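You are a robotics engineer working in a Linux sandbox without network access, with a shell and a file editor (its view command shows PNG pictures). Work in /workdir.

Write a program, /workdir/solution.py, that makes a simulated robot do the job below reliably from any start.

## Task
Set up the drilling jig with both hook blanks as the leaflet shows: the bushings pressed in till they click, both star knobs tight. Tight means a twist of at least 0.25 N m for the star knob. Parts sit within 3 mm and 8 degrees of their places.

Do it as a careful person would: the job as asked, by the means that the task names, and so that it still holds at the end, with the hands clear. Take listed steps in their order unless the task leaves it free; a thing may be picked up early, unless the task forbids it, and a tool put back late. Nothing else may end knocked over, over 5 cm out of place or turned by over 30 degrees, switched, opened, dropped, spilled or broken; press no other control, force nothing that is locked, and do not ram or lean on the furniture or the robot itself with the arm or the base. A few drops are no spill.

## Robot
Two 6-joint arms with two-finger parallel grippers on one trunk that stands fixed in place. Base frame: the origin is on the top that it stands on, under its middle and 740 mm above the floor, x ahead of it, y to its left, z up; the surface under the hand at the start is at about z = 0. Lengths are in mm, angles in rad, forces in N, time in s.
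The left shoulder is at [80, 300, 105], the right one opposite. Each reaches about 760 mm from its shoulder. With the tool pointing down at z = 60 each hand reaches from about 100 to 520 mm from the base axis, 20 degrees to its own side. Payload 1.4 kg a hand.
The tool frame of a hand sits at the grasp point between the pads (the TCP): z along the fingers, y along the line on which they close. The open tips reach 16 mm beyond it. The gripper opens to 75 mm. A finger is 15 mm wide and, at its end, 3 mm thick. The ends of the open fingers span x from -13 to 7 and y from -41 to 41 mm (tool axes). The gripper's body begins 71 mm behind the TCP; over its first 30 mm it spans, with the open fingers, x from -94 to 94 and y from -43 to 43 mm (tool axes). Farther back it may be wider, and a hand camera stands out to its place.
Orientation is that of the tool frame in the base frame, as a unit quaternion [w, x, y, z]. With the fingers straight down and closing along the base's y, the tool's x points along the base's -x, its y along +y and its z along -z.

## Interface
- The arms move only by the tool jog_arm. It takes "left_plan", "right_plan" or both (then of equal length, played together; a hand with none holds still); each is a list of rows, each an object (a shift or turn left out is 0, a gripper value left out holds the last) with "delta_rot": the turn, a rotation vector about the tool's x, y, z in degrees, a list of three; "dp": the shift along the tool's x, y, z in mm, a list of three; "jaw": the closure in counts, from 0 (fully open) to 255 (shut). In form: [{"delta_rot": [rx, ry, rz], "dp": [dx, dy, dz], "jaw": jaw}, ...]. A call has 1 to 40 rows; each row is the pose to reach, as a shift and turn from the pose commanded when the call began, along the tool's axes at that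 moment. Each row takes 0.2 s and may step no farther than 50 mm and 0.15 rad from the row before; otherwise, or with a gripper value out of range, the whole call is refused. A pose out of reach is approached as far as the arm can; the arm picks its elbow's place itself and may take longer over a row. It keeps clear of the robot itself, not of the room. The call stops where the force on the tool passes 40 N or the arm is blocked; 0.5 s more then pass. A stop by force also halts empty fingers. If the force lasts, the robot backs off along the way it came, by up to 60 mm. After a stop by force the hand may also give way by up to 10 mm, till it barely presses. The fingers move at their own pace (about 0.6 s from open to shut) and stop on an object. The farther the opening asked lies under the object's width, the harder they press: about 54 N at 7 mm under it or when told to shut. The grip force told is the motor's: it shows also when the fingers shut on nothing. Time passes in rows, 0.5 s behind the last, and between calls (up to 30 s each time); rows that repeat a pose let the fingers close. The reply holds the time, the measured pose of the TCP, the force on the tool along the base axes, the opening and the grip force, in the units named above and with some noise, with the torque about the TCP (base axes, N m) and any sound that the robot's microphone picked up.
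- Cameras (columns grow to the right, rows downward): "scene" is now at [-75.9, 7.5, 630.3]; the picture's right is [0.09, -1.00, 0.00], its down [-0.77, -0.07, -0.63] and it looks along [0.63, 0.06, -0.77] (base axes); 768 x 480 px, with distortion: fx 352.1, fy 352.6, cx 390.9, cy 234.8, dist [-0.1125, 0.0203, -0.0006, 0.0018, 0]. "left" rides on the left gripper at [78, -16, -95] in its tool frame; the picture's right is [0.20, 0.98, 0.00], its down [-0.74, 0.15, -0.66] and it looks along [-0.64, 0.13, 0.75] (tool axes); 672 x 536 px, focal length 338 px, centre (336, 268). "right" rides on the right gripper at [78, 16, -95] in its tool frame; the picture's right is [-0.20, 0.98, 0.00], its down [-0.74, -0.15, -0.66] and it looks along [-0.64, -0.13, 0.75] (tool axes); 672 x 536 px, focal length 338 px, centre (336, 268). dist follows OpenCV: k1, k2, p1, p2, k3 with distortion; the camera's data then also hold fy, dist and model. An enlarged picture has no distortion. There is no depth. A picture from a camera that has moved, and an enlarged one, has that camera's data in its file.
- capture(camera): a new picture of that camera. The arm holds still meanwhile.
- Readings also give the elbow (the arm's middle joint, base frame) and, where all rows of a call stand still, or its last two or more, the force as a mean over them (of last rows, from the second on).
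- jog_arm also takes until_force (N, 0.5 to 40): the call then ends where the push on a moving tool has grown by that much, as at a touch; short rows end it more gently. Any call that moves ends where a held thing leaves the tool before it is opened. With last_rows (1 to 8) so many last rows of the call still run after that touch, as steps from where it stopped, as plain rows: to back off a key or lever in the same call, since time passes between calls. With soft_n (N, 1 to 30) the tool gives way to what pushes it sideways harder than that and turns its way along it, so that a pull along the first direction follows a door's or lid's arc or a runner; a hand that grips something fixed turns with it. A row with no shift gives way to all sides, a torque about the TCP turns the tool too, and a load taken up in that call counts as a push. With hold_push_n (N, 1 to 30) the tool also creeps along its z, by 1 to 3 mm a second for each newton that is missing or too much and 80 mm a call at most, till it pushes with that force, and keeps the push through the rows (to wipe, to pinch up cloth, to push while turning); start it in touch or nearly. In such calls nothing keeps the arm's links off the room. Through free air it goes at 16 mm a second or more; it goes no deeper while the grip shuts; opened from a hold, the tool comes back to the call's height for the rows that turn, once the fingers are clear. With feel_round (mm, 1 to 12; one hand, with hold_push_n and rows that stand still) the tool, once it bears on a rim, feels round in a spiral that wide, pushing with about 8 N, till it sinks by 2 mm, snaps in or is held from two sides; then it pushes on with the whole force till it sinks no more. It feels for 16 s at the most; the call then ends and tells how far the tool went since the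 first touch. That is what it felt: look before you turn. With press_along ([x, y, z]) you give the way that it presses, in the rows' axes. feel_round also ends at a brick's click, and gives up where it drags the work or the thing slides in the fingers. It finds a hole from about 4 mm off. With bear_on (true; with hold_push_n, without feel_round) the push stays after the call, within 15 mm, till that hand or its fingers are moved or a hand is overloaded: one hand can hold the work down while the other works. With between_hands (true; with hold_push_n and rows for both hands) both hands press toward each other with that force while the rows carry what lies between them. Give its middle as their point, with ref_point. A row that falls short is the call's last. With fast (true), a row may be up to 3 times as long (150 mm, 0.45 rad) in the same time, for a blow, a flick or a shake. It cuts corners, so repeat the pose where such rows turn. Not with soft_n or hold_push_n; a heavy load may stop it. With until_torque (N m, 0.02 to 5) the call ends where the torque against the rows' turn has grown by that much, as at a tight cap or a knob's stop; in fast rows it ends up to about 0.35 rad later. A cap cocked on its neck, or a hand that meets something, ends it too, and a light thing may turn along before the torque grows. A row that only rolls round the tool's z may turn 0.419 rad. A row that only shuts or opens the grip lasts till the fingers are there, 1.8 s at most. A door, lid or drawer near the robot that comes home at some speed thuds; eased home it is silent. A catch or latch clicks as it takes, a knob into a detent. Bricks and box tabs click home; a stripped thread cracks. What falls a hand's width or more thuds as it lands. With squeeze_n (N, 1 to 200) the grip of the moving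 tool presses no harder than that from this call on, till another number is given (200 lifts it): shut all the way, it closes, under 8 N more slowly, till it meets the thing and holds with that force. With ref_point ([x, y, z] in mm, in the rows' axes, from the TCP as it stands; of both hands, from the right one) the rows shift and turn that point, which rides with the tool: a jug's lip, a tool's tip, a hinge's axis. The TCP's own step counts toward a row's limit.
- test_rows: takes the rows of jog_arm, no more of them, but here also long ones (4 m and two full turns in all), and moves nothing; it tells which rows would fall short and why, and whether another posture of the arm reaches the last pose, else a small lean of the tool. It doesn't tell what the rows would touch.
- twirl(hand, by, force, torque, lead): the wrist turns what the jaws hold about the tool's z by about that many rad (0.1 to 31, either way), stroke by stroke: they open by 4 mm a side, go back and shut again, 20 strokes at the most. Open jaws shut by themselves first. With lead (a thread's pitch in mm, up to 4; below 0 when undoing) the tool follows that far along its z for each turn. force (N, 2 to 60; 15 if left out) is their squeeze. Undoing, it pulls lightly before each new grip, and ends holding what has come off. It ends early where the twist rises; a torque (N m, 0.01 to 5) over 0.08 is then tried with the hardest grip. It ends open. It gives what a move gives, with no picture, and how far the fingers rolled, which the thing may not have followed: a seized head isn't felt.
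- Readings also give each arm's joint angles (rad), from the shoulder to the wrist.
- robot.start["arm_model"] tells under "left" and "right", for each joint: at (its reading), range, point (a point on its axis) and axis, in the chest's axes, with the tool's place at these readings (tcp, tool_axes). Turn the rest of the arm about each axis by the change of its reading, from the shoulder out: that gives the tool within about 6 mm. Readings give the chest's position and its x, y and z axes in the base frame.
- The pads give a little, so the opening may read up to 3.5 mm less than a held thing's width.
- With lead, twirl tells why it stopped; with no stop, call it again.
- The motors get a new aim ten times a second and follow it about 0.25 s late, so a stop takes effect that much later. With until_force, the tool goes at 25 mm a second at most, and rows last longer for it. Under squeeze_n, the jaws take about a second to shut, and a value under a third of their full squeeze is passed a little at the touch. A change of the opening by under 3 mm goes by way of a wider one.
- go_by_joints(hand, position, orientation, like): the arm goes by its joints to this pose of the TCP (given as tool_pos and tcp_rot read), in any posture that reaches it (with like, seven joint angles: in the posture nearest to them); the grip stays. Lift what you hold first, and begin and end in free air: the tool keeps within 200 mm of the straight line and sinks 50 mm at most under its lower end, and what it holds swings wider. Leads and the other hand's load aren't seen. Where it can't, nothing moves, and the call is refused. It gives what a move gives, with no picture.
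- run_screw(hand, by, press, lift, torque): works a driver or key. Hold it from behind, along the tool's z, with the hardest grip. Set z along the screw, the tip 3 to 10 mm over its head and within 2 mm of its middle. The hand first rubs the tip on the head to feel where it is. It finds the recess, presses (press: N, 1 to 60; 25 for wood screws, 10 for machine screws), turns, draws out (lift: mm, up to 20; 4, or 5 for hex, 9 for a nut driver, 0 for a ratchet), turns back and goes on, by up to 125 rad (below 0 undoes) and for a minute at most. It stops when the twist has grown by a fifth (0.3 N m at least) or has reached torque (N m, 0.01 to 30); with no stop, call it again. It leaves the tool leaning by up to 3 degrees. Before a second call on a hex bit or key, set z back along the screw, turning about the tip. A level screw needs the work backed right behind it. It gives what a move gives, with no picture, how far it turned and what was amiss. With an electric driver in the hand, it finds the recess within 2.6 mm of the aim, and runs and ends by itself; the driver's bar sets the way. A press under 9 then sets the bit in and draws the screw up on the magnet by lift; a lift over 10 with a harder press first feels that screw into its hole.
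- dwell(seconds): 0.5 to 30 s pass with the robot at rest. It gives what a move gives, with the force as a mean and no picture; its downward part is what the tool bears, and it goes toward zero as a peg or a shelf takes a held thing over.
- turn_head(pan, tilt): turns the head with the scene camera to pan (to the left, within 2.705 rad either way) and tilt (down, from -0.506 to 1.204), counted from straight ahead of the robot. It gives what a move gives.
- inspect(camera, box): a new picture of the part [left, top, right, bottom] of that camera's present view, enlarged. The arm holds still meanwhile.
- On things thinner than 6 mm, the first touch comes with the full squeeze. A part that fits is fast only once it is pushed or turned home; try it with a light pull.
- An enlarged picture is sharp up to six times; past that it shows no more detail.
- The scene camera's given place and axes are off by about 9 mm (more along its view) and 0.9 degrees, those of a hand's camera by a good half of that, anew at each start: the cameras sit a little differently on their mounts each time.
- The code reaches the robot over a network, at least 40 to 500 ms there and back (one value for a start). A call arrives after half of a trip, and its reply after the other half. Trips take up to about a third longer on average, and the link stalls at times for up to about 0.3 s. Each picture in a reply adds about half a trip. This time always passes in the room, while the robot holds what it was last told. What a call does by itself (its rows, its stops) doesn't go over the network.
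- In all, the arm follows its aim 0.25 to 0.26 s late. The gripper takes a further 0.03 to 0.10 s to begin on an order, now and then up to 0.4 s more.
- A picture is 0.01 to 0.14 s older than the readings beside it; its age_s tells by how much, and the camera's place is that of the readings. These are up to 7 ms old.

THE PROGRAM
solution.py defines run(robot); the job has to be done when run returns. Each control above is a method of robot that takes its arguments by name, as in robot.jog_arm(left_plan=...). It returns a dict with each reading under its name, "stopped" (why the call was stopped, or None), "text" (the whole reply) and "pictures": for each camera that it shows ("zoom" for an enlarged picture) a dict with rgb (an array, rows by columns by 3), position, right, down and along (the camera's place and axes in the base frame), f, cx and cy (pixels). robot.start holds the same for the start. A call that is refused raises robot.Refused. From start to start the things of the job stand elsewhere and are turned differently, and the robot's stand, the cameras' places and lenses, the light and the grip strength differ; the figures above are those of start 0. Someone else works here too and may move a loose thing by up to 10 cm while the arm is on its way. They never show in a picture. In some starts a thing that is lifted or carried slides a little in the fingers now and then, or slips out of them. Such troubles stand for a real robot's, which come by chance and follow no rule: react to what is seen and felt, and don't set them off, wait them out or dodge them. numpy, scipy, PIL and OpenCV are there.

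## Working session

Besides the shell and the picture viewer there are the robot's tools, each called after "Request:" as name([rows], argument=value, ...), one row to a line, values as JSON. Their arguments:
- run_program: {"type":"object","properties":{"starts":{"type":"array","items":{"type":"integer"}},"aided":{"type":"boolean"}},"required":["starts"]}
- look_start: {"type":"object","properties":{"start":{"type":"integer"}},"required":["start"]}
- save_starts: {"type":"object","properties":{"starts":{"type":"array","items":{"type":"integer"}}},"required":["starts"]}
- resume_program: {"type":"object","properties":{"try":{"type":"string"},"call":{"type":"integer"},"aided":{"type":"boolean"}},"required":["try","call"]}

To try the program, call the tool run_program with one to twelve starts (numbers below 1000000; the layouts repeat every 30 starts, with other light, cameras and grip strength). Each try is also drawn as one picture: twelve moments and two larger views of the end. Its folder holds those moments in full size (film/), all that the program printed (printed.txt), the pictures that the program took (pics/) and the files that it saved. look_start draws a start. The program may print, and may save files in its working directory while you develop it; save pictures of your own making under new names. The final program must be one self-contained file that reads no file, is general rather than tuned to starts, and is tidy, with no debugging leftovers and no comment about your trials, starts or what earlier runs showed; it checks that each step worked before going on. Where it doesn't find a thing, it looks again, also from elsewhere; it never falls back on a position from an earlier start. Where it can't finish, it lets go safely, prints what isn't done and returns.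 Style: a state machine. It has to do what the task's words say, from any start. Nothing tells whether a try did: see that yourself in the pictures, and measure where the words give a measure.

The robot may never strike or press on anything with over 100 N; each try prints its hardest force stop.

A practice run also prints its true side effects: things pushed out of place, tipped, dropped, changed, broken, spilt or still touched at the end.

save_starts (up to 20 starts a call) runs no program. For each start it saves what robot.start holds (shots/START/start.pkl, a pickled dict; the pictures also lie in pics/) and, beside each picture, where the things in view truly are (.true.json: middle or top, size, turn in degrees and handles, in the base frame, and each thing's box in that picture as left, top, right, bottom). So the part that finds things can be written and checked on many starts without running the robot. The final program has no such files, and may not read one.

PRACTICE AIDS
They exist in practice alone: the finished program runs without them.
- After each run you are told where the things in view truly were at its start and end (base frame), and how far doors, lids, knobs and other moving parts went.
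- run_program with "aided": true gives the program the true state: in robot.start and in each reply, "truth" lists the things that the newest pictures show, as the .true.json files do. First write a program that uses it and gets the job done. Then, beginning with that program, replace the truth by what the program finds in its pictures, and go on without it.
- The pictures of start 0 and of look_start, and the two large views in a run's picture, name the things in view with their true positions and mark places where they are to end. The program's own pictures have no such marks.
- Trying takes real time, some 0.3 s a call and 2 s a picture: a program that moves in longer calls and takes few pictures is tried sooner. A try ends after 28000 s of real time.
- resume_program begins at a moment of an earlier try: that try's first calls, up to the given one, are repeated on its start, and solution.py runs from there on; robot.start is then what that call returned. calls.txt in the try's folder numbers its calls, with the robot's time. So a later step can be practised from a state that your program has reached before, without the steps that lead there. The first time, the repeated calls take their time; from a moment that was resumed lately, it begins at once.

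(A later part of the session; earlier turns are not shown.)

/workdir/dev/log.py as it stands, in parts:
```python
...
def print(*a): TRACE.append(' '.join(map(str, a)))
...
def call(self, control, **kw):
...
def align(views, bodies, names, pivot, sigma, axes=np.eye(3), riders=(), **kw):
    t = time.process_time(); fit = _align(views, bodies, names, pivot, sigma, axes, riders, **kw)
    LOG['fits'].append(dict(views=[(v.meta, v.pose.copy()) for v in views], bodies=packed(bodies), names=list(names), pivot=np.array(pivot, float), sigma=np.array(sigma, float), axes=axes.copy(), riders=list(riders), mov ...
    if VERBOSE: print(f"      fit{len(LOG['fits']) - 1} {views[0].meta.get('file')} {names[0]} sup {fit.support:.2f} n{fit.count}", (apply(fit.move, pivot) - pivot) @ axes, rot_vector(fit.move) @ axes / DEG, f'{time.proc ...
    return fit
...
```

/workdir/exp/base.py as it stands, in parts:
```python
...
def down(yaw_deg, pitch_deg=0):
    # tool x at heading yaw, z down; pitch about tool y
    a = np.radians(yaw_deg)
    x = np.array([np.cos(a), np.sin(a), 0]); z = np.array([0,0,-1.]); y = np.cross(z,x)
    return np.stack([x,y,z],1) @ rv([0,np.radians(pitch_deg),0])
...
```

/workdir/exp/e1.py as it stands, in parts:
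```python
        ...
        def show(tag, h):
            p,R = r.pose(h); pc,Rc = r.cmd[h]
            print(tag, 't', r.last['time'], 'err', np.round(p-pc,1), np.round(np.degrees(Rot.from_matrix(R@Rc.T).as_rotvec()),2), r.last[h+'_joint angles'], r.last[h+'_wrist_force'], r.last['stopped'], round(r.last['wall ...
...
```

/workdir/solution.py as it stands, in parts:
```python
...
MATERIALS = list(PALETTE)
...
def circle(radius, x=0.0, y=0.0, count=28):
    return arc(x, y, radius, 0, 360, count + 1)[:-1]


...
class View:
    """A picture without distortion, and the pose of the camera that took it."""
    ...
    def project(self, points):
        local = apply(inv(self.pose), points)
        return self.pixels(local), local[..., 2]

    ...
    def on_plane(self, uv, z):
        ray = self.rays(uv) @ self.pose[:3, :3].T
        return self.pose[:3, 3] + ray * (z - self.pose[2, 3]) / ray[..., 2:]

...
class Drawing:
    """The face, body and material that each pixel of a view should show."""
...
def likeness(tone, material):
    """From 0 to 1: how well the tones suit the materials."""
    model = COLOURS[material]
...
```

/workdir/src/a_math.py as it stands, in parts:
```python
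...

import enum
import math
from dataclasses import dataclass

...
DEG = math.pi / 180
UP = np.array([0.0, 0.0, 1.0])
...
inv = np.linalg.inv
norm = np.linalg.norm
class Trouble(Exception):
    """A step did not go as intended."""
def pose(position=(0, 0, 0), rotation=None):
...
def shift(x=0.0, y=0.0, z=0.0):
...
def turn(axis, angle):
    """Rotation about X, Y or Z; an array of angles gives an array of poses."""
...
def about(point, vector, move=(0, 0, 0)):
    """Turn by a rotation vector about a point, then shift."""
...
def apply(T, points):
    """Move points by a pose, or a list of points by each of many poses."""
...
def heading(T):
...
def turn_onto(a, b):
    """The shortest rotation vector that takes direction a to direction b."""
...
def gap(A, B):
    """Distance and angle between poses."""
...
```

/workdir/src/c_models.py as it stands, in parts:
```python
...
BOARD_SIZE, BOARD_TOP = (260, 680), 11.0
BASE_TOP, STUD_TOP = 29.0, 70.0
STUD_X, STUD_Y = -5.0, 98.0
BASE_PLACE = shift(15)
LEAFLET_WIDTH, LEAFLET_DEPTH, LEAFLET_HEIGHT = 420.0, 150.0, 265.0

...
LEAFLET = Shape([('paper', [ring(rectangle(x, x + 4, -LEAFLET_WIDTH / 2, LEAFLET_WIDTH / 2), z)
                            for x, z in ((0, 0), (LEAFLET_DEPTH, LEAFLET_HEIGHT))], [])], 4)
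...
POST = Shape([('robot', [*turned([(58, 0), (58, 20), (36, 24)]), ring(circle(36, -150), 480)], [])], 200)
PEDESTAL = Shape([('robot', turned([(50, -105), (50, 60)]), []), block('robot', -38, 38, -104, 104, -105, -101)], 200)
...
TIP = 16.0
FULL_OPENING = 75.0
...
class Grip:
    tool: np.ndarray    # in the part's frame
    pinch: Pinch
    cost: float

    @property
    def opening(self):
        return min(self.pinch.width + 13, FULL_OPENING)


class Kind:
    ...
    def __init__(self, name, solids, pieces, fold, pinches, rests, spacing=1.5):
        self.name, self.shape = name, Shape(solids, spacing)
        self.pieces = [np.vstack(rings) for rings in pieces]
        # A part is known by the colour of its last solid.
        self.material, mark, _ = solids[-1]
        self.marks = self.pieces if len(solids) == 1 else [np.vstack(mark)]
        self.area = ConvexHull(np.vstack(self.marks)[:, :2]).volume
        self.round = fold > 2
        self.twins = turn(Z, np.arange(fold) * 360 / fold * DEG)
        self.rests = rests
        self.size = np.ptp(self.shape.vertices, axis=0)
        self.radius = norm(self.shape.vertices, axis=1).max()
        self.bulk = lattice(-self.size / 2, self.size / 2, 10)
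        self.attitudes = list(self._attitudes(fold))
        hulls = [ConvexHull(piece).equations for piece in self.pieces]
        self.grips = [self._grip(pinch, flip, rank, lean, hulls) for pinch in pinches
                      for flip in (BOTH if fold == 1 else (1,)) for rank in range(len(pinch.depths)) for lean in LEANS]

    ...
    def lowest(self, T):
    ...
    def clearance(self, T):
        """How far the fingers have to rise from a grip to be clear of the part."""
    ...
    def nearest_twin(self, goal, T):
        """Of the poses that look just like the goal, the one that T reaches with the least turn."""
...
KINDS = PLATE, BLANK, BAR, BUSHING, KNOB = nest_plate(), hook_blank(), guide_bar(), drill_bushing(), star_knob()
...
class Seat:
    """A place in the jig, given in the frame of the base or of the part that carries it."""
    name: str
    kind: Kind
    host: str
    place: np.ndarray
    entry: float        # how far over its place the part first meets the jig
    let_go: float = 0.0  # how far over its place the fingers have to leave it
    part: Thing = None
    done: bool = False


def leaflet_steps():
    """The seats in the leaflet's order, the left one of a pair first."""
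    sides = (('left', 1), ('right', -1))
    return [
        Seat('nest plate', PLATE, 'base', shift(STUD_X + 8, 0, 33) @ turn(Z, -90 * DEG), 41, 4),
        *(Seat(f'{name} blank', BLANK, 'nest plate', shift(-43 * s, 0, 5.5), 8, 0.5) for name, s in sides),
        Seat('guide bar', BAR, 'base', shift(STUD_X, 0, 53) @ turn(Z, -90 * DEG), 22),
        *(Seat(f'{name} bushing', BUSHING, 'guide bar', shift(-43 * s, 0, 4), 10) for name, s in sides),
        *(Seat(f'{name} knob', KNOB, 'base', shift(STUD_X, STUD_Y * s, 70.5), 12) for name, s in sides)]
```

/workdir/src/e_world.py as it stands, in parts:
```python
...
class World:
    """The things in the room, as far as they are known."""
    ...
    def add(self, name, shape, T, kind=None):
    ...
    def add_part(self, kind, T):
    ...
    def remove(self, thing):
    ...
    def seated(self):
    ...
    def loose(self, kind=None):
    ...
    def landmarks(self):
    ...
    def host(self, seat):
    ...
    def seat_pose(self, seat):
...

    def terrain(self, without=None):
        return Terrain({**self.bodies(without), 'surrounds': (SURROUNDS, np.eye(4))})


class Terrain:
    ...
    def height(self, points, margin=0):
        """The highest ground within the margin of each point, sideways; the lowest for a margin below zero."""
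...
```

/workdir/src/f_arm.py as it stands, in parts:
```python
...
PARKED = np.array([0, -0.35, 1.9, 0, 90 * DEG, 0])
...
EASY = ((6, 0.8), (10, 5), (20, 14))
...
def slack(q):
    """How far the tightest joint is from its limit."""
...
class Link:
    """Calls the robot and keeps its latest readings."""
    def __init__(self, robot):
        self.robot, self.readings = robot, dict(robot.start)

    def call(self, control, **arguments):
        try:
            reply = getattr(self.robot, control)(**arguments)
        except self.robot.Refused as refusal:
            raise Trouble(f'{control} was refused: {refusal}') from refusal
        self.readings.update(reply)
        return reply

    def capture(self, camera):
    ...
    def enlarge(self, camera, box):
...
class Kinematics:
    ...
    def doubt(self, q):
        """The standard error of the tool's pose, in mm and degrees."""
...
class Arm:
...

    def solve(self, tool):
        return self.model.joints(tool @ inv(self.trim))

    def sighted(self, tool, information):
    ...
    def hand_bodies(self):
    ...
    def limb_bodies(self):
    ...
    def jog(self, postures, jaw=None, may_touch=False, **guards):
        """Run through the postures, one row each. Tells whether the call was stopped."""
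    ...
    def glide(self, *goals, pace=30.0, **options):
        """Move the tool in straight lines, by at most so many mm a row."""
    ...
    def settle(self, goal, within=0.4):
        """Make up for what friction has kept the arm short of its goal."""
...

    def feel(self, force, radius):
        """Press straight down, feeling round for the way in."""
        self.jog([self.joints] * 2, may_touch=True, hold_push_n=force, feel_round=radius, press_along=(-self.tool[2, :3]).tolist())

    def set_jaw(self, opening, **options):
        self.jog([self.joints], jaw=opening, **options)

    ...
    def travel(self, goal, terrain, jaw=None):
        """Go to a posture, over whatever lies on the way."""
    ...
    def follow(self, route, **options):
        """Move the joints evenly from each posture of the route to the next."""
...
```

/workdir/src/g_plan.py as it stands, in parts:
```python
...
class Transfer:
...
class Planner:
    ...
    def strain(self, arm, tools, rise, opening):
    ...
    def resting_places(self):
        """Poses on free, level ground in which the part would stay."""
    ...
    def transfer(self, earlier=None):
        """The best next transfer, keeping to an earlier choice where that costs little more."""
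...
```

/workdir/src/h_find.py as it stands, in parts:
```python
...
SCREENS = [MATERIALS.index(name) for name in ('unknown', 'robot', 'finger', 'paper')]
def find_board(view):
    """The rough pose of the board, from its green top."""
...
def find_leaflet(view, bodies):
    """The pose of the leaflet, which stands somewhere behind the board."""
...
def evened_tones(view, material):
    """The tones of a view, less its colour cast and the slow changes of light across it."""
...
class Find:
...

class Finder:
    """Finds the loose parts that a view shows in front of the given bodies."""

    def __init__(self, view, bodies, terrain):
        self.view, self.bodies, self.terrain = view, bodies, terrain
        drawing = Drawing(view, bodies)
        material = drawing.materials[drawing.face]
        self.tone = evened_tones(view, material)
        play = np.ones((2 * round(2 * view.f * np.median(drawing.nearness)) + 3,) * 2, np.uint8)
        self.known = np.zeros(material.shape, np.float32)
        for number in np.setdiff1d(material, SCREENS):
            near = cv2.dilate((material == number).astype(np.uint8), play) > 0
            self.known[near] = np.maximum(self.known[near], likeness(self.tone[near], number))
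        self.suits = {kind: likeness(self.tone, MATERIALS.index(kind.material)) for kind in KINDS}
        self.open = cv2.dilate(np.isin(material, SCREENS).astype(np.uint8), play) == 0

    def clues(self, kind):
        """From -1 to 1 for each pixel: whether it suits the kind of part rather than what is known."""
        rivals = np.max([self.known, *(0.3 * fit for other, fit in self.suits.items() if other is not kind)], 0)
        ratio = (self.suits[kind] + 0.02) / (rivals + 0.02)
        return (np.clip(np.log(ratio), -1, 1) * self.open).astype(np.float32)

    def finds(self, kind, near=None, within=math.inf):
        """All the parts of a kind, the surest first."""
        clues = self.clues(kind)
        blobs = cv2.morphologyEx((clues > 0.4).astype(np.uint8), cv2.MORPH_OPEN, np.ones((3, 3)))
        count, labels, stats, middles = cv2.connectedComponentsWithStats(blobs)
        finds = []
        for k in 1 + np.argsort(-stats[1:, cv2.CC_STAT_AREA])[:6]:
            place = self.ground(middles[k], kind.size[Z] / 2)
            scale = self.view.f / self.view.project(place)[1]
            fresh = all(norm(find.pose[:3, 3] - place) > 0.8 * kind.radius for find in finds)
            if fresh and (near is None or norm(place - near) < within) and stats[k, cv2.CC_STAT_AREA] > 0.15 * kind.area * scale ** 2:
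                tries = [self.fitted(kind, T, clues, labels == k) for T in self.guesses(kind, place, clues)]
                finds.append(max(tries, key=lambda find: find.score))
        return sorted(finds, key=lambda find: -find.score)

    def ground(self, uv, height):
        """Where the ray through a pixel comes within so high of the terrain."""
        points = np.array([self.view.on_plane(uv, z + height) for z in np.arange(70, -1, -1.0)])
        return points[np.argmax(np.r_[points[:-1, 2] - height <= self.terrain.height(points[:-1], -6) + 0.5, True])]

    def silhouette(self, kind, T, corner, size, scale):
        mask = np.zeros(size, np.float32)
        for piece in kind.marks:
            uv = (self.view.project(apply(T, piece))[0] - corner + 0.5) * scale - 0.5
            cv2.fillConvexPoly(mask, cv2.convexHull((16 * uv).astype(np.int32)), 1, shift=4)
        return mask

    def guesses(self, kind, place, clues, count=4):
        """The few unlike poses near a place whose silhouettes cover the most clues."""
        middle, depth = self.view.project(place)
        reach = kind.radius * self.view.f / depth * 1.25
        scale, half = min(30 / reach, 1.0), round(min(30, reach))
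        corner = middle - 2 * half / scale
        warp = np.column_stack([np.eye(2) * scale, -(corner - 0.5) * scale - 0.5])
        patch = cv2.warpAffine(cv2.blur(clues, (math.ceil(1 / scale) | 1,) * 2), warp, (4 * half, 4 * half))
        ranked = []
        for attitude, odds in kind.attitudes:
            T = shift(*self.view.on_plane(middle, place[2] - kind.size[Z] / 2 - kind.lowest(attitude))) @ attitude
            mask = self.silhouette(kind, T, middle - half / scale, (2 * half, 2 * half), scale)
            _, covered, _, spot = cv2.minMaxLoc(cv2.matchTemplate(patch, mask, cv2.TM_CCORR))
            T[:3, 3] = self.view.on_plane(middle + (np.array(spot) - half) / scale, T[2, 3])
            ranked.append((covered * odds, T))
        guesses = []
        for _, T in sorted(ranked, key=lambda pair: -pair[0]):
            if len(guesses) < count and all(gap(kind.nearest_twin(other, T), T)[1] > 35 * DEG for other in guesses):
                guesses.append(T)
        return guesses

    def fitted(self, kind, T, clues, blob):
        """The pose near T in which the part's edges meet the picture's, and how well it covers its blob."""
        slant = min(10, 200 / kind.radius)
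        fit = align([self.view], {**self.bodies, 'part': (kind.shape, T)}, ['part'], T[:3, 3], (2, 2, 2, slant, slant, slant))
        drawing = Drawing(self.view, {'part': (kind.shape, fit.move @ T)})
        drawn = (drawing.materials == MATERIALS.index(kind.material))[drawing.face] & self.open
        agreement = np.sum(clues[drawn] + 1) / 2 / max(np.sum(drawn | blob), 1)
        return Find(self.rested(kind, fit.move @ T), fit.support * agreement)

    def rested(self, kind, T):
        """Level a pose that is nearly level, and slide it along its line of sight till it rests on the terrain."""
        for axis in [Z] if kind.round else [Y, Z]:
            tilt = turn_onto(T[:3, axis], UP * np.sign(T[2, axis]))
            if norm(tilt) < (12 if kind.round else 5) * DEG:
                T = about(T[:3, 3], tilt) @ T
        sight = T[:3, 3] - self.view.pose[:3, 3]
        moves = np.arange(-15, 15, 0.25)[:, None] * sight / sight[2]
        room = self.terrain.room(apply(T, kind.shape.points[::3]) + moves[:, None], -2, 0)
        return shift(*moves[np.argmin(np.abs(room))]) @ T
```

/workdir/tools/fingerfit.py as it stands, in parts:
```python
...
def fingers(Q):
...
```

```bash
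cd /workdir; python - <<'E'
def sub(f,a,b,c=1):
    s=open(f).read(); assert s.count(a)>=1,(f,a); open(f,'w').write(s.replace(a,b,c))
# ---- models
f='src/c_models.py'
sub(f,"""    let_go: float = 0.0  # how far over its place the fingers have to leave it
    part: Thing = None
    done: bool = False
""","""    let_go: float = 0.0  # how far over its place the fingers have to leave it
    part: Thing = None
    done: bool = False
    fast: bool = False  # whether a bushing has clicked, or a knob is tight
""")
sub(f,"shift(STUD_X, STUD_Y * s, 70.5), 12)","shift(STUD_X, STUD_Y * s, 70.5), 12, THREAD_LENGTH)")
sub(f,"STUD_X, STUD_Y = -5.0, 98.0\n","STUD_X, STUD_Y = -5.0, 98.0\nTHREAD_LENGTH, THREAD_PITCH = 7.3, 1.25\n")
sub(f,"        self.radius = norm(self.shape.vertices, axis=1).max()\n","        self.radius = norm(self.shape.vertices, axis=1).max()\n        self.long = self.radius > 60\n")
# ---- world
f='src/e_world.py'
sub(f,"""    def terrain(self, without=None):""","""    def wanted(self, kind):
        return sum(seat.kind is kind and not seat.part for seat in self.seats)

    def terrain(self, without=None):""")
# ---- arm
f='src/f_arm.py'
sub(f,"        self.robot, self.readings = robot, dict(robot.start)\n","        self.robot, self.readings, self.clicks = robot, dict(robot.start), 0\n")
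sub(f,"        self.readings.update(reply)\n","        self.readings.update(reply)\n        self.clicks += any(sound in str(reply.get('heard')) for sound in ('snap', 'click'))\n")
sub(f,"""    def solve(self, tool):""","""    @property
    def twist(self):
        return abs(self.link.readings[f'{self.name}_torque'][Z])

    def solve(self, tool):""")
s=open(f).read()
a=s.index("    def feel(self"); b=s.index("    def set_jaw(")
s=s[:a]+'''    def press(self, force, postures):
        """Bear straight down while running through the postures."""
        self.jog(postures, may_touch=True, hold_push_n=force, press_along=(-self.tool[2, :3]).tolist())

    def wipe(self, centre, first, last, rounds):
        """Bear down lightly while circling round a pose, on a radius that grows from the first to the last."""
        offsets = np.linspace(first, last, 6 * rounds)[:, None] * np.tile(circle(1, count=6), (rounds, 1))
        self.press(1.5, self.solve(np.array([*(shift(*offset) @ centre for offset in offsets), centre])))

'''+s[b:]
open(f,'w').write(s)
# ---- planner
f='src/g_plan.py'
s=open(f).read().rstrip()+'''

    def way_out(self, transfer):
        """The transfer, changed so that it ends with the held part put down on free ground nearby."""
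        arm, kind = transfer.arm, self.kind
        tools = np.array([T @ kind.twins @ inv(arm.hold) for T in self.resting_places()]).reshape(-1, 4, 4)
        tools = tools[tools[:, 2, 2] < -0.5]
        distance, angle = gap(tools, arm.tool)
        costs = self.strain(arm, shift(z=2) @ tools, 30, transfer.grip.opening) + distance / 100 + angle
        if not np.isfinite(costs).any():
            raise Trouble(f'there is no room to put the {kind.name} down')
        return Transfer(arm, transfer.grip, transfer.pick, tools[costs.argmin()], False, costs.min())


STROKE_STEP = 7.5 * DEG
KNOB_OPENING = 54.0


def plan_stroke(arms, terrain, knob):
    """The arm and the grips, in the knob's frame, of the longest clockwise stroke. Earlier arms are preferred."""
    yaws = turn(Z, -np.arange(96) * STROKE_STEP)
    best, merit = None, 3
    for rank, arm in enumerate(arms):
        for grip in (grip for grip in KNOB.grips if grip.cost == 0 and -grip.tool[2, 2] > 0.9):
            q = arm.solve(knob @ yaws @ grip.tool)
            free = (slack(q) > 0.08) & (arm.room(terrain, q, KNOB_OPENING, EASY) > 0)
            for start, end in np.flatnonzero(np.diff(np.r_[0, free, 0])).reshape(-1, 2):
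                worth = end - start - 8 * rank - 30 * abs(grip.tool[2, 0])
                if worth > merit:
                    best, merit = (arm, (yaws @ grip.tool)[start:end]), worth
    if not best:
        raise Trouble('no arm can turn the knob')
    return best

'''
open(f,'w').write(s)
# ---- finder
f='src/h_find.py'
s=open(f).read()
s=s[:s.index("class Finder:")]+'''class Finder:
    """Finds the loose parts of one kind that a view shows in front of the given bodies."""

    def __init__(self, view, kind, bodies, terrain):
        self.view, self.kind, self.bodies, self.terrain = view, kind, bodies, terrain
        drawing = Drawing(view, bodies)
        material = drawing.materials[drawing.face]
        tone = evened_tones(view, material)
        play = np.ones((2 * round(2 * view.f * np.median(drawing.nearness)) + 3,) * 2, np.uint8)
        rivals = 0.3 * np.max([likeness(tone, MATERIALS.index(other.material)) for other in KINDS if other is not kind], 0)
        for number in np.setdiff1d(material, SCREENS):
            near = cv2.dilate((material == number).astype(np.uint8), play) > 0
            rivals[near] = np.maximum(rivals[near], likeness(tone[near], number))
        self.open = cv2.dilate(np.isin(material, SCREENS).astype(np.uint8), play) == 0
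        # From -1 to 1 for each pixel: whether it suits the part rather than anything else that may be there.
        odds = (likeness(tone, MATERIALS.index(kind.material)) + 0.02) / (rivals + 0.02)
        self.clues = (np.clip(np.log(odds), -1, 1) * self.open).astype(np.float32)

    def finds(self, near=None, within=math.inf):
        """All the parts in view, or within reach of a point, the surest first."""
        blobs = cv2.morphologyEx((self.clues > 0.4).astype(np.uint8), cv2.MORPH_OPEN, np.ones((3, 3)))
        _, labels, stats, middles = cv2.connectedComponentsWithStats(blobs)
        finds = []
        for k in 1 + np.argsort(-stats[1:, cv2.CC_STAT_AREA])[:8]:
            place = self.ground(middles[k])
            area = stats[k, cv2.CC_STAT_AREA] * (self.view.project(place)[1] / self.view.f) ** 2
            fresh = all(norm(find.pose[:3, 3] - place) > 0.8 * self.kind.radius for find in finds)
            if fresh and area > 0.12 * self.kind.area and (near is None or norm(place - near) < within):
                finds.append(max((self.fitted(T, labels == k) for T in self.guesses(place)), key=lambda find: find.score))
        return sorted(finds, key=lambda find: -find.score)

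    def ground(self, uv):
        """The middle of a part that lies on the terrain behind a pixel."""
        levels = np.arange(70.0, -1, -1)
        points = np.array([self.view.on_plane(uv, z + self.kind.size[Z] / 2) for z in levels])
        return points[np.argmax((levels <= self.terrain.height(points, -6) + 0.5) | (levels == 0))]

    def guesses(self, place, count=4):
        """The few unlike poses near a place whose silhouettes cover the most clues."""
        view, kind = self.view, self.kind
        middle, depth = view.project(place)
        reach = 1.25 * kind.radius * view.f / depth
        scale, half = min(30 / reach, 1.0), round(min(30, reach))
        warp = np.column_stack([np.eye(2) * scale, 2 * half - middle * scale])
        patch = cv2.warpAffine(cv2.blur(self.clues, (int(1 / scale) | 1,) * 2), warp, (4 * half, 4 * half))
        ranked = []
        for attitude, odds in kind.attitudes:
            T = shift(*view.on_plane(middle, place[Z] - kind.size[Z] / 2 - kind.lowest(attitude))) @ attitude
            silhouette = np.zeros((2 * half, 2 * half), np.float32)
            for mark in kind.marks:
                uv = (view.project(apply(T, mark))[0] - middle) * scale + half
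                cv2.fillConvexPoly(silhouette, cv2.convexHull((16 * uv).astype(np.int32)), 1, shift=4)
            _, covered, _, spot = cv2.minMaxLoc(cv2.matchTemplate(patch, silhouette, cv2.TM_CCORR))
            T[:3, 3] = view.on_plane(middle + (np.array(spot) - half) / scale, T[2, 3])
            ranked.append((covered * odds, T))
        ranked = [T for _, T in sorted(ranked, key=lambda pair: -pair[0])]
        guesses = [next(T for T in ranked if T[2, 2] > 0.999)]
        for T in ranked:
            if len(guesses) < count and all(gap(kind.nearest_twin(other, T), T)[1] > 35 * DEG for other in guesses):
                guesses.append(T)
        return guesses

    def fitted(self, T, blob):
        """The pose near T in which the part's edges meet the picture's, and how well it covers its blob."""
        kind = self.kind
        sigma = (3, 3, 2, 0.05, 1.5, 2) if kind.long else (2, 2, 2, 10, 10, 7)
        fit = align([self.view], {**self.bodies, 'part': (kind.shape, T)}, ['part'], T[:3, 3], sigma, T[:3, :3])
        T = fit.move @ T
        drawing = Drawing(self.view, {'part': (kind.shape, T)})
        drawn = (drawing.materials == MATERIALS.index(kind.material))[drawing.face] & self.open
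        agreement = np.sum(self.clues[drawn] + 1) / 2 / max(np.sum(drawn | blob), 1)
        return Find(self.rested(T), fit.support * agreement * (1 if T[2, 2] > 0.9 else 0.9))

    def rested(self, T):
        """Level a pose that is nearly level, and slide it along its line of sight till it rests on the terrain."""
        for axis in [Z] if self.kind.round else [Y, Z]:
            tilt = turn_onto(T[:3, axis], UP * np.sign(T[2, axis]))
            if norm(tilt) < (10 if self.kind.round else 2 if self.kind.long else 5) * DEG:
                T = about(T[:3, 3], tilt) @ T
        sight = T[:3, 3] - self.view.pose[:3, 3]
        moves = np.arange(-15, 15, 0.25)[:, None] * sight / sight[2]
        room = self.terrain.room(apply(T, self.kind.shape.points[::3]) + moves[:, None], -2, 0)
        return shift(*moves[np.argmin(np.abs(room))]) @ T

'''
open(f,'w').write(s)
E
cat > src/i_sight.py <<'E'

# ---------------------------------------------------------------------------
# Looking
# ---------------------------------------------------------------------------

SCENE_SIZE = (768, 480)
SURE = 0.42     # the least score or support with which a thing counts as seen


class Sight:
    """Takes pictures and keeps the world and the arms' models true to them."""

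    def __init__(self, link, world, arms):
        self.link, self.world, self.arms = link, world, arms
        self.wide = {}      # the latest whole view of each camera

    def bodies(self, arm=None, without=None):
        """All that an arm's camera, or else the scene camera, may show."""
        robot = {name: body for other in self.arms if other is not arm for name, body in other.limb_bodies().items()}
        if arm and arm.held:
            arm.held.pose = arm.tool @ arm.hold
        return {**self.world.bodies(without), **robot, **(arm.hand_bodies() if arm else {})}

    def closer(self, camera, point, radius):
        """An enlarged picture of what lies within the radius of a point."""
        view = self.wide[camera]
        middle, depth = view.project(point)
        size = np.array([view.width, view.height])
        half = size / 2 * np.clip(2 * radius * view.f / depth / view.height, 1 / 6, 1)
        middle = np.clip(middle, half, size - half)
        return View(self.link.enlarge(camera, (*(middle - half), *(middle + half))), view.pose)

    # The scene camera; the arms must be parked

    def locate_board(self, pan, tilt):
        """Fix the scene camera, the robot and the leaflet in the frame of the board."""
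        self.link.call('turn_head', pan=pan, tilt=tilt)
        picture = self.link.enlarge('scene', (0, 0, *SCENE_SIZE))
        axes = Rotation.from_matrix(np.stack([picture['right'], picture['down'], picture['along']], 1))
        given = pose(picture['position'], axes.as_matrix())
        view = self.wide['scene'] = View(picture, given)
        view.pose = inv(find_board(view)) @ given
        fit = align([view], World().bodies(), ['board', 'fittings', 'base'], (0, 0, 0), (10, 10, 10, 1, 1, 1.5), riders=['table'])
        if fit.support < 0.5:
            raise Trouble('the build board is not in view')
        view.pose = inv(fit.move) @ view.pose
        facing = turn(Z, heading(view.pose @ inv(given)))
        robot = pose((view.pose[:3, 3] - apply(facing, given[:3, 3])) * (1, 1, 0)) @ facing
        self.world.add('post', POST, robot)
        for arm in self.arms:
            arm.model.site = robot @ arm.stand
            self.world.add(f'{arm.name} pedestal', PEDESTAL, arm.model.site)
        self.world.add('leaflet', LEAFLET, find_leaflet(view, self.bodies(without=self.world.things.get('leaflet'))))

    def survey(self):
        """Find the loose parts anew. A part that was seen before and is hidden now is kept."""
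        world = self.world
        ahead = apply(world.things['post'].pose, (310, 0, 0))[X]
        views = [self.closer('scene', np.array([ahead, y, BOARD_TOP]), 215) for y in (320, 0, -320)]
        earlier = world.loose()
        for part in earlier:
            world.remove(part)
        for kind in KINDS:
            self.take_stock(views, kind)
        for part in earlier:
            self.admit(part.kind, part.pose)

    def take_stock(self, views, kind, arm=None):
        """Add the missing parts of a kind that the views show."""
        if len(self.world.loose(kind)) < self.world.wanted(kind):
            bodies, terrain = self.bodies(arm), self.world.terrain()
            finds = [find for view in views for find in Finder(view, kind, bodies, terrain).finds()]
            for find in sorted(finds, key=lambda find: -find.score):
                if find.score > SURE:
                    self.admit(kind, find.pose)

    def admit(self, kind, T):
        known = self.world.loose(kind)
        if len(known) < self.world.wanted(kind) and all(gap(part.pose, T)[0] > kind.size[Y] for part in known):
            self.world.add_part(kind, T)

    # The cameras on the hands

    def capture(self, arm):
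        self.wide[arm.name] = View(self.link.capture(arm.name), arm.tool @ arm.mount)
        return self.wide[arm.name]

    def close_up(self, arm, thing, margin=12):
        self.wide[arm.name].pose = arm.tool @ arm.mount
        return self.closer(arm.name, thing.pose[:3, 3], thing.kind.radius + margin)

    def locate_fingers(self, arm):
        """Find out how the camera sits on its hand."""
        view, bodies = self.capture(arm), arm.hand_bodies()
        fit = align([view], bodies, ['finger 1', 'finger -1'], view.pose[:3, 3], (5, 5, 5, 0.3, 0.3, 0.3), riders=bodies)
        if fit.support < 0.5:
            raise Trouble(f'the {arm.name} camera does not show its fingers')
        arm.mount = inv(fit.move @ arm.tool) @ view.pose

    def register(self, arm, view, doubt):
        """The fit of the board and the jig in a view from the hand, if it can be trusted."""
        fit = align([view], self.bodies(arm), self.world.landmarks(), arm.tool[:3, 3], doubt,
                    riders=self.world.bodies(without=arm.held))
        return fit if fit.support > (0.6 if doubt[0] > 4 else SURE) and fit.count > 80 else None

    def look(self, arm):
        """A picture from the hand, with the hand located by the board and the jig in it."""
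        view = self.capture(arm)
        fit = self.register(arm, view, np.clip(arm.model.doubt(arm.joints), 0, (12, 12, 10, 3.5, 3.5, 3.5)))
        if fit:
            arm.sighted(inv(fit.move) @ arm.tool, fit.information)
            view.pose = arm.tool @ arm.mount
        return view

    def locate(self, arm, part):
        """Find a loose part from the hand that hovers near it; it may have been moved."""
        kind, terrain, view = part.kind, self.world.terrain(without=part), self.look(arm)
        for within in [140] if kind.long else [140, kind.radius + 8]:
            finds = Finder(view, kind, self.bodies(arm, without=part), terrain).finds(part.pose[:3, 3], within)
            if not finds or finds[0].score < 0.7 * SURE:
                self.world.remove(part)
                raise Trouble(f'the {kind.name} is not where it was seen')
            part.pose = finds[0].pose
            if within == 140 and not kind.long:
                view = self.close_up(arm, part, 20)

    def refit(self, arm, view, thing, sigma, axes=np.eye(3), riders=()):
        """Move a thing to where the view shows it, if it does."""
        fit = align([view], self.bodies(arm), [thing.name], thing.pose[:3, 3], sigma, axes, [rider.name for rider in riders])
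        if fit.support > SURE:
            for moved in (thing, *riders):
                moved.pose = fit.move @ moved.pose
            if thing is arm.held:
                arm.hold = inv(arm.tool) @ thing.pose
        return fit.support > SURE

    def check_hold(self, arm):
        """Find out how the part lies in the fingers."""
        view = self.close_up(arm, arm.held)
        if not any(self.refit(arm, view, arm.held, sigma, arm.tool[:3, :3])
                   for sigma in ((2, 0.6, 1.5, 2, 3, 1.5), (6, 1, 5, 4, 12, 3))):
            raise Trouble(f'the {arm.held.kind.name} is not seen in the fingers')

    def borne_pose(self, arm):
        """Where the held part is while it bears on something, so that the arm yields unseen by its readings."""
        view = self.capture(arm)
        fit = self.register(arm, view, (2.5, 2.5, 1.5, 0.6, 0.6, 0.6))
        self.refit(arm, view, arm.held, (0.7, 0.3, 0.7, 1, 2, 0.5), arm.tool[:3, :3])
        return (inv(fit.move) if fit else np.eye(4)) @ arm.held.pose

E
cat > src/j_job.py <<'E'

# ---------------------------------------------------------------------------
# The job
# ---------------------------------------------------------------------------

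State = enum.Enum('State', 'ORIENT SURVEY CHOOSE SEARCH APPROACH GRASP CARRY SET_DOWN INSERT CHECK '
                           'PRESS RUN_DOWN TIGHTEN RECOVER GIVE_UP FINISH END')

PATIENCE = 14       # how often a state may come up within one step of the leaflet
HEAD_POSES = ((0.0, 0.86), (0.2, 0.8), (-0.2, 0.8), (0.0, 0.95))
WIPES = ((0.5, 2.0, 2), (2.0, 3.5, 3), (3.5, 5.0, 3))
CLICK_FORCE = 26.0
TIGHT_TWIST = 0.6   # as read, which leaves room for the joints' friction in the reading


def withdrawn(tool, rise):
    """The tool raised between its own pads, so that they slide past what they flank."""
    way = UP - tool[:3, 1] * tool[2, 1]
    return pose(way * rise / way[2]) @ tool


def vantage(arm, bearing, radius, height, spin):
    """A posture with the fingers down, given from the arm's pedestal."""
    foot = pose(arm.model.site[:3, 3] * (1, 1, 0))
    return arm.above(foot @ turn(Z, bearing) @ shift(radius, 0, height) @ turn(Z, spin) @ turn(Y, 180 * DEG), 0)[0]


class Job:
    def __init__(self, robot):
        self.link, self.world = Link(robot), World()
        self.arms = [Arm(self.link, 'left', 1), Arm(self.link, 'right', -1)]
        self.sight = Sight(self.link, self.world, self.arms)
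        self.seat = self.part = self.planner = self.transfer = self.arm = None
        self.oriented = False
        self.visits = Counter()

    def run(self, state=State.ORIENT):
        while state is not State.END:
            self.visits[state] += 1
            if self.visits[state] > PATIENCE:
                state = State.GIVE_UP
            try:
                state = getattr(self, state.name.lower())()
            except Trouble as trouble:
                print(f'{state.name.lower()}: {trouble}')
                state = State.RECOVER

    # States

    def orient(self):
        """Find the board and the leaflet, and learn the errors of each arm."""
        for arm in self.arms:
            arm.follow([PARKED], jaw=FULL_OPENING)
        self.sight.locate_board(*HEAD_POSES[(self.visits[State.ORIENT] - 1) % len(HEAD_POSES)])
        for arm in self.arms:
            outward = self.world.things['base'].pose[:3, 3] - arm.model.site[:3, 3]
            for spin in (40 * DEG, -40 * DEG):
                arm.travel(vantage(arm, math.atan2(outward[Y], outward[X]), 240, 150, spin * arm.side), self.world.terrain())
                if not arm.model.sightings:
                    self.sight.locate_fingers(arm)
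                self.sight.look(arm)
            if not arm.model.sightings:
                raise Trouble(f'the {arm.name} camera does not show the board')
            self.park(arm)
        self.oriented = True
        return State.SURVEY

    def survey(self):
        """Look over the whole table for the loose parts."""
        self.use(None)
        self.sight.survey()
        return State.CHOOSE

    def choose(self):
        """Take the next seat of the leaflet, and a loose part and a grip for it."""
        self.seat = next((seat for seat in self.world.seats if not seat.done), None)
        if not self.seat:
            return State.TIGHTEN
        if self.seat.part:
            return State.RUN_DOWN if self.seat.kind is KNOB else State.PRESS
        parts = self.world.loose(self.seat.kind)
        if not parts:
            return State.SEARCH
        if self.part not in parts:
            self.part = max(parts, key=lambda part: part.pose[Y, 3])
        self.planner = Planner(self.world, self.arms, self.part, self.seat)
        self.transfer = self.planner.transfer()
        return State.APPROACH

    def search(self):
        """Look with the hands' cameras where the scene camera cannot see."""
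        kind = self.seat.kind
        for radius, spins, bearings in ((190, (75, -75), (-35, 35)), (330, (0,), (-70, -35, 0, 35, 70))):
            for arm in self.arms[::-1]:
                self.use(arm)
                for bearing, spin in itertools.product(bearings, spins):
                    arm.travel(vantage(arm, bearing * DEG, radius, 190, spin * DEG), self.world.terrain())
                    self.sight.take_stock([self.sight.look(arm)], kind, arm)
                    if self.world.loose(kind):
                        return State.CHOOSE
        print(f'No {kind.name} is to be seen.')
        return State.SURVEY if self.visits[State.SEARCH] < 3 else State.GIVE_UP

    def approach(self):
        """Hover over the part and locate it closely; the best grip may then be another."""
        part, earlier = self.part, self.transfer
        arm = self.use(earlier.arm)
        arm.travel(arm.above(earlier.pick, part.kind.clearance(part.pose) + 35)[0], self.world.terrain(), earlier.grip.opening)
        self.sight.locate(arm, part)
        self.transfer = self.planner.transfer(earlier)
        distance, angle = gap(self.transfer.pick, earlier.pick)
        same = self.transfer.arm is arm and self.transfer.grip.pinch is earlier.grip.pinch
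        return State.GRASP if same and distance < 20 and angle < 25 * DEG else State.APPROACH

    def grasp(self):
        """Go down to the part, shut the fingers on it and lift it."""
        arm, part, grip = self.arm, self.part, self.transfer.grip
        rise, on_part = part.kind.clearance(part.pose), inv(part.pose) @ self.transfer.pick
        arm.glide(withdrawn(self.transfer.pick, rise))
        slant = 0.2 if part.kind.long or np.abs(part.pose[Z, :3]).max() > 0.9999 else 2
        if not self.sight.refit(arm, self.sight.close_up(arm, part), part, (2, 2, 0.3 + slant / 3, slant, slant, 2)):
            return State.APPROACH
        pick = part.pose @ on_part
        arm.settle(withdrawn(pick, rise), 3)
        if arm.glide(pick, pace=8, may_touch=True, until_force=14) and gap(arm.tool, pick)[0] > 4:
            raise Trouble(f'the fingers met something on their way to the {part.kind.name}')
        arm.settle(pick, 1.5)
        arm.set_jaw(0)
        if not self.grips_part():
            raise Trouble(f'the fingers shut to {arm.width:.1f} mm on the {part.kind.name}')
        arm.held, arm.hold = part, inv(arm.tool) @ part.pose
        arm.glide(withdrawn(arm.tool, rise), pace=12)
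        self.sight.check_hold(arm)
        return State.CARRY

    def carry(self):
        """Bring the part over its seat, or over the place where it is to be put down."""
        arm, final = self.arm, self.transfer.final
        goal = self.over_seat(self.seat.entry + 6) if final else shift(z=15) @ self.transfer.put
        arm.travel(arm.above(goal, 8)[0], self.world.terrain(without=self.part))
        arm.glide(goal, pace=10)
        return State.INSERT if final else State.SET_DOWN

    def set_down(self):
        """Put the part on the ground, to be taken up with another grip."""
        arm, part = self.arm, self.part
        self.sight.look(arm)
        self.sight.check_hold(arm)
        drop = self.planner.terrain.room(apply(part.pose, part.kind.shape.vertices), 0, 0)
        arm.glide(shift(z=-drop) @ arm.tool, pace=5, may_touch=True, until_force=8)
        self.let_go()
        return State.CHOOSE

    def insert(self):
        """Feel the part into the mouth of its seat, and push it down."""
        arm, seat, part = self.arm, self.seat, self.part
        mouth, clicks = self.aim(), self.link.clicks
        centre = shift(z=1.5) @ mouth
        for wipe in WIPES:
            arm.wipe(centre, *wipe)
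            sunk = (mouth - arm.tool)[Z, 3]
            if sunk > 3.3:
                arm.press(4, [arm.joints] * (3 + round(max(seat.entry - seat.let_go - sunk, 0) / 3)))
                break
            centre = shift(z=-sunk) @ mouth
        if sunk <= 3.3 or self.misfit(self.sight.borne_pose(arm))[1] > min(seat.entry - 2.2, seat.let_go + 5):
            arm.glide(shift(z=max((mouth - arm.tool)[Z, 3], 0) + 8) @ arm.tool, pace=6)
            if self.visits[State.INSERT] % 5 == 0:
                raise Trouble(f'the {seat.name} does not go in from this grip')
            return State.INSERT
        if part.kind is BUSHING:
            arm.press(CLICK_FORCE, [arm.joints] * 10)
            seat.fast = self.link.clicks > clicks
        if part.kind is KNOB:
            self.start_thread()
        self.let_go()
        return State.CHECK

    def check(self):
        """See whether the part sits in its seat."""
        arm, seat, part = self.arm, self.seat, self.part
        rest = seat.let_go if part.kind is KNOB else 0
        left_at, goal = part.pose, shift(z=rest) @ part.kind.nearest_twin(self.world.seat_pose(seat), part.pose)
        part.pose = goal
        view = self.sight.look(arm)
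        seen = self.sight.refit(arm, view if part.kind.long else self.sight.close_up(arm, part), part, (1.5, 1.5, 2.5, 2, 2, 1))
        aside, above = self.misfit(part.pose)
        if not seen or aside > 3 or above > (6 if part.kind is BUSHING else rest + 3):
            print(f'The {seat.name} is not in its place yet.')
            part.pose = part.pose if seen else left_at
            seat.fast = False
            self.sight.locate(arm, part)
            return State.CHOOSE
        part.pose = pose((*part.pose[:2, 3], goal[Z, 3])) @ turn(Z, heading(part.pose))
        seat.part = part
        if part.kind is KNOB or part.kind is BUSHING and not (seat.fast and above < 2.5):
            return State.CHOOSE
        return self.step_done()

    def press(self):
        """Push a bushing home with the shut fingertips."""
        arm, seat, part = self.use(self.transfer.arm), self.seat, self.part
        tool = pose(part.pose[:3, 3] + UP * part.kind.size[Z] / 2, self.transfer.put[:3, :3]) @ shift(-1, 0, -TIP)
        arm.travel(arm.above(tool, 25)[0], self.world.terrain(), 0)
        self.sight.look(arm)
        arm.glide(shift(z=6) @ tool, pace=8)
        arm.settle(shift(z=6) @ tool, 1)
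        clicks = self.link.clicks
        arm.press(4, [arm.joints] * 4)
        arm.press(CLICK_FORCE + 5, [arm.joints] * 10)
        arm.glide(shift(z=30) @ arm.tool, pace=10)
        arm.set_jaw(FULL_OPENING / 2)
        # A bushing that lies flush after so hard a push has clicked before.
        seat.part, seat.fast = None, self.link.clicks > clicks or self.visits[State.PRESS] > 1
        return State.CHECK

    def run_down(self):
        """Screw a knob down to just over the bar, which would tip if only one knob bore on it."""
        self.wind(self.seat, 0.7)
        return self.step_done() if self.height_of(self.seat) < 2.2 else State.RUN_DOWN

    def tighten(self):
        """Tighten the knobs in turn, till neither gives any more."""
        knobs = [seat for seat in self.world.seats[::-1] if seat.kind is KNOB]
        self.seat = next((seat for seat in knobs if not seat.fast), None)
        if not self.seat:
            return State.FINISH
        angle, tight = self.wind(self.seat, -2.5)
        if angle > 0.6:
            for seat in knobs:
                seat.fast = False
        self.seat.fast = tight and self.height_of(self.seat) < 2.5
        return State.TIGHTEN

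    def recover(self):
        """Get the hand clear, put down what it holds, and look at the table anew."""
        if not self.oriented:
            return State.ORIENT
        arm = self.arm
        if arm and arm.held and self.grips_part():
            buried = -self.planner.terrain.room(apply(self.part.pose, self.part.kind.bulk), 2, 8)
            arm.glide(shift(z=max(buried, 0)) @ arm.tool, pace=8)
            self.transfer = self.planner.way_out(self.transfer)
            return State.CARRY
        if arm:
            arm.held = None
            arm.set_jaw(min(max(arm.width + 12, 30), FULL_OPENING), may_touch=True)
            if arm.tool[Z, 3] < 110:
                arm.glide(withdrawn(arm.tool, 25), pace=8, may_touch=True)
        return State.SURVEY

    def give_up(self):
        """Lower what is held till it touches, let go and draw back."""
        arm = self.arm
        with contextlib.suppress(Trouble):
            if arm and arm.held:
                arm.glide(shift(z=-arm.held.kind.lowest(arm.held.pose)) @ arm.tool, pace=5, may_touch=True, until_force=10)
        with contextlib.suppress(Trouble):
            if arm and arm.held:
                self.let_go()
        return State.FINISH

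    def finish(self):
        """Take the hands clear and report."""
        with contextlib.suppress(Trouble):
            self.use(None)
        undone = [f'the {seat.name} is not ' + ('in place' if not seat.part else 'tight' if seat.kind is KNOB else 'pressed home')
                  for seat in self.world.seats if not seat.done or seat.kind is KNOB and not seat.fast]
        print(f'Not done: {"; ".join(undone)}.' if undone else 'The jig is set up.')
        return State.END

    # Parts of the states

    def step_done(self):
        self.seat.done = True
        self.visits.clear()
        return State.CHOOSE

    def park(self, arm):
        if np.abs(arm.joints - PARKED).max() > 0.1:
            arm.travel(PARKED, self.world.terrain(), jaw=FULL_OPENING)

    def use(self, arm):
        """Only one arm works at a time."""
        for other in self.arms:
            if other is not arm:
                self.park(other)
        self.arm = arm
        return arm

    def grips_part(self):
        return -5.5 < self.arm.width - self.transfer.grip.pinch.width < 3

    def let_go(self):
        arm, part = self.arm, self.part
        arm.held = None
        arm.set_jaw(self.transfer.grip.opening)
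        arm.glide(withdrawn(arm.tool, part.kind.clearance(part.pose)), pace=10)
        arm.follow([arm.above(arm.tool, 20)[0]])

    def over_seat(self, height):
        """The tool's pose that holds the part so high over its seat."""
        goal = self.part.kind.nearest_twin(self.world.seat_pose(self.seat), self.transfer.put @ self.arm.hold)
        return shift(z=height) @ goal @ inv(self.arm.hold)

    def misfit(self, T):
        """By how much a pose of the part lies, at most, beside and over its seat."""
        kind = self.part.kind
        miss = apply(T, kind.bulk) - apply(kind.nearest_twin(self.world.seat_pose(self.seat), T), kind.bulk)
        return norm(miss[:, :2], axis=1).max(), miss[:, Z].max()

    def height_of(self, seat):
        return (seat.part.pose - self.world.seat_pose(seat))[Z, 3]

    def locate_jig(self, view):
        """The jig has some play in its cleats, and each part in the jig."""
        world, sideways = self.world, (0.7, 0.7, 0.02, 0.01, 0.01, 0.3)
        self.sight.refit(self.arm, view, world.things['base'], sideways, riders=world.seated())
        if self.seat.host != 'base':
            self.sight.refit(self.arm, view, world.host(self.seat), sideways)

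    def aim(self):
        """Steer the part close over its seat; tells the tool's pose that brings it to the mouth."""
        arm, seat = self.arm, self.seat
        for _ in range(3):
            self.locate_jig(self.sight.look(arm))
            self.sight.check_hold(arm)
            goal = self.over_seat(seat.entry + 5)
            distance, angle = gap(goal, arm.tool)
            if distance < 5 and angle * self.part.kind.radius < 3:
                break
            arm.glide(goal, pace=8)
        return self.over_seat(seat.entry)

    def start_thread(self):
        """Give the held knob its first turn, as far as the wrist allows."""
        arm, knob = self.arm, self.part
        start = knob.pose
        postures = arm.solve(np.array([about(start[:3, 3], -UP * k * STROKE_STEP) @ arm.tool for k in range(1, 13)]))
        postures = postures[np.cumprod(slack(postures) > 0.06) > 0]
        arm.jog(postures, may_touch=True, until_torque=0.35)

    def wind(self, seat, height):
        """Screw a knob down to a height over its seat, or till it is tight. Tells how far it turned, and if it is tight."""
        knob, terrain = seat.part, self.world.terrain(without=seat.part)
        arm, stroke = plan_stroke(sorted(self.arms, key=lambda arm: arm is not self.arm), terrain, knob.pose)
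        self.use(arm).travel(arm.above(knob.pose @ stroke[0], 35)[0], self.world.terrain(), KNOB_OPENING)
        self.locate_jig(self.sight.look(arm))
        knob.pose = pose((*self.world.seat_pose(seat)[:2, 3], knob.pose[Z, 3]), knob.pose[:3, :3])
        arm.glide(withdrawn(knob.pose @ stroke[0], 20), knob.pose @ stroke[0], pace=10)
        lead = THREAD_PITCH * STROKE_STEP / (2 * math.pi)
        steps, turned, tight = round((self.height_of(seat) - height) / lead), 0.0, False
        while steps > 0 and not tight:
            tools = np.array([shift(z=-lead * k) @ knob.pose @ grip for k, grip in enumerate(stroke[:steps + 1])])
            arm.set_jaw(0)
            if not 30 < arm.width < 44:
                raise Trouble(f'the fingers shut to {arm.width:.1f} mm on the {seat.name}')
            if arm.jog(arm.solve(tools[1:]), may_touch=True, until_torque=0.3):
                tight = self.strain_knob(knob)
            done = int(np.argmin(gap(tools, arm.tool)[1]))
            knob.pose = shift(z=-lead * done) @ knob.pose
            steps, turned = steps - max(done, 4), turned + done * STROKE_STEP
            arm.set_jaw(KNOB_OPENING, may_touch=True)
            if steps > 0 and not tight:
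                arm.jog(arm.solve(knob.pose @ stroke[done % 2:done + 1:2])[::-1], fast=True)
        arm.glide(withdrawn(arm.tool, 35), pace=12)
        counted = knob.pose
        self.sight.look(arm)
        if not self.sight.refit(arm, self.sight.close_up(arm, knob), knob, (0.3, 0.3, 2, 0.1, 0.1, 25)):
            raise Trouble(f'the {seat.name} is not seen on its stud')
        print(' knob', seat.name, turned, tight, 'counted', counted[2, 3], 'seen', knob.pose[:3, 3])
        return turned, tight

    def strain_knob(self, knob):
        """Turn on by small steps, reading the twist at rest. Tells whether it has become tight."""
        arm = self.arm
        for _ in range(10):
            if arm.twist > TIGHT_TWIST:
                return True
            posture = arm.solve(about(knob.pose[:3, 3], -UP * 0.03) @ arm.tool)
            if slack(posture) < 0.02:
                break
            arm.jog([posture], may_touch=True)
        return arm.twist > TIGHT_TWIST


def run(robot):
    Job(robot).run()
E
python - <<'E'
def sub(f,a,b,c=1):
    s=open(f).read(); assert s.count(a)>=1,(f,a); open(f,'w').write(s.replace(a,b,c))
sub('/workdir/src/a_math.py',"import enum\nimport math\nfrom dataclasses","import contextlib\nimport enum\nimport itertools\nimport math\nfrom collections import Counter\nfrom dataclasses")
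E
sed -n '/^def freeze/,$p' dev/log.py | head -60 >/dev/null; python tools/build.py dev/log.py; python -m pyflakes solution.py 2>&1 | head
```

```text
1902 lines
python3.13: No module named pyflakes
```

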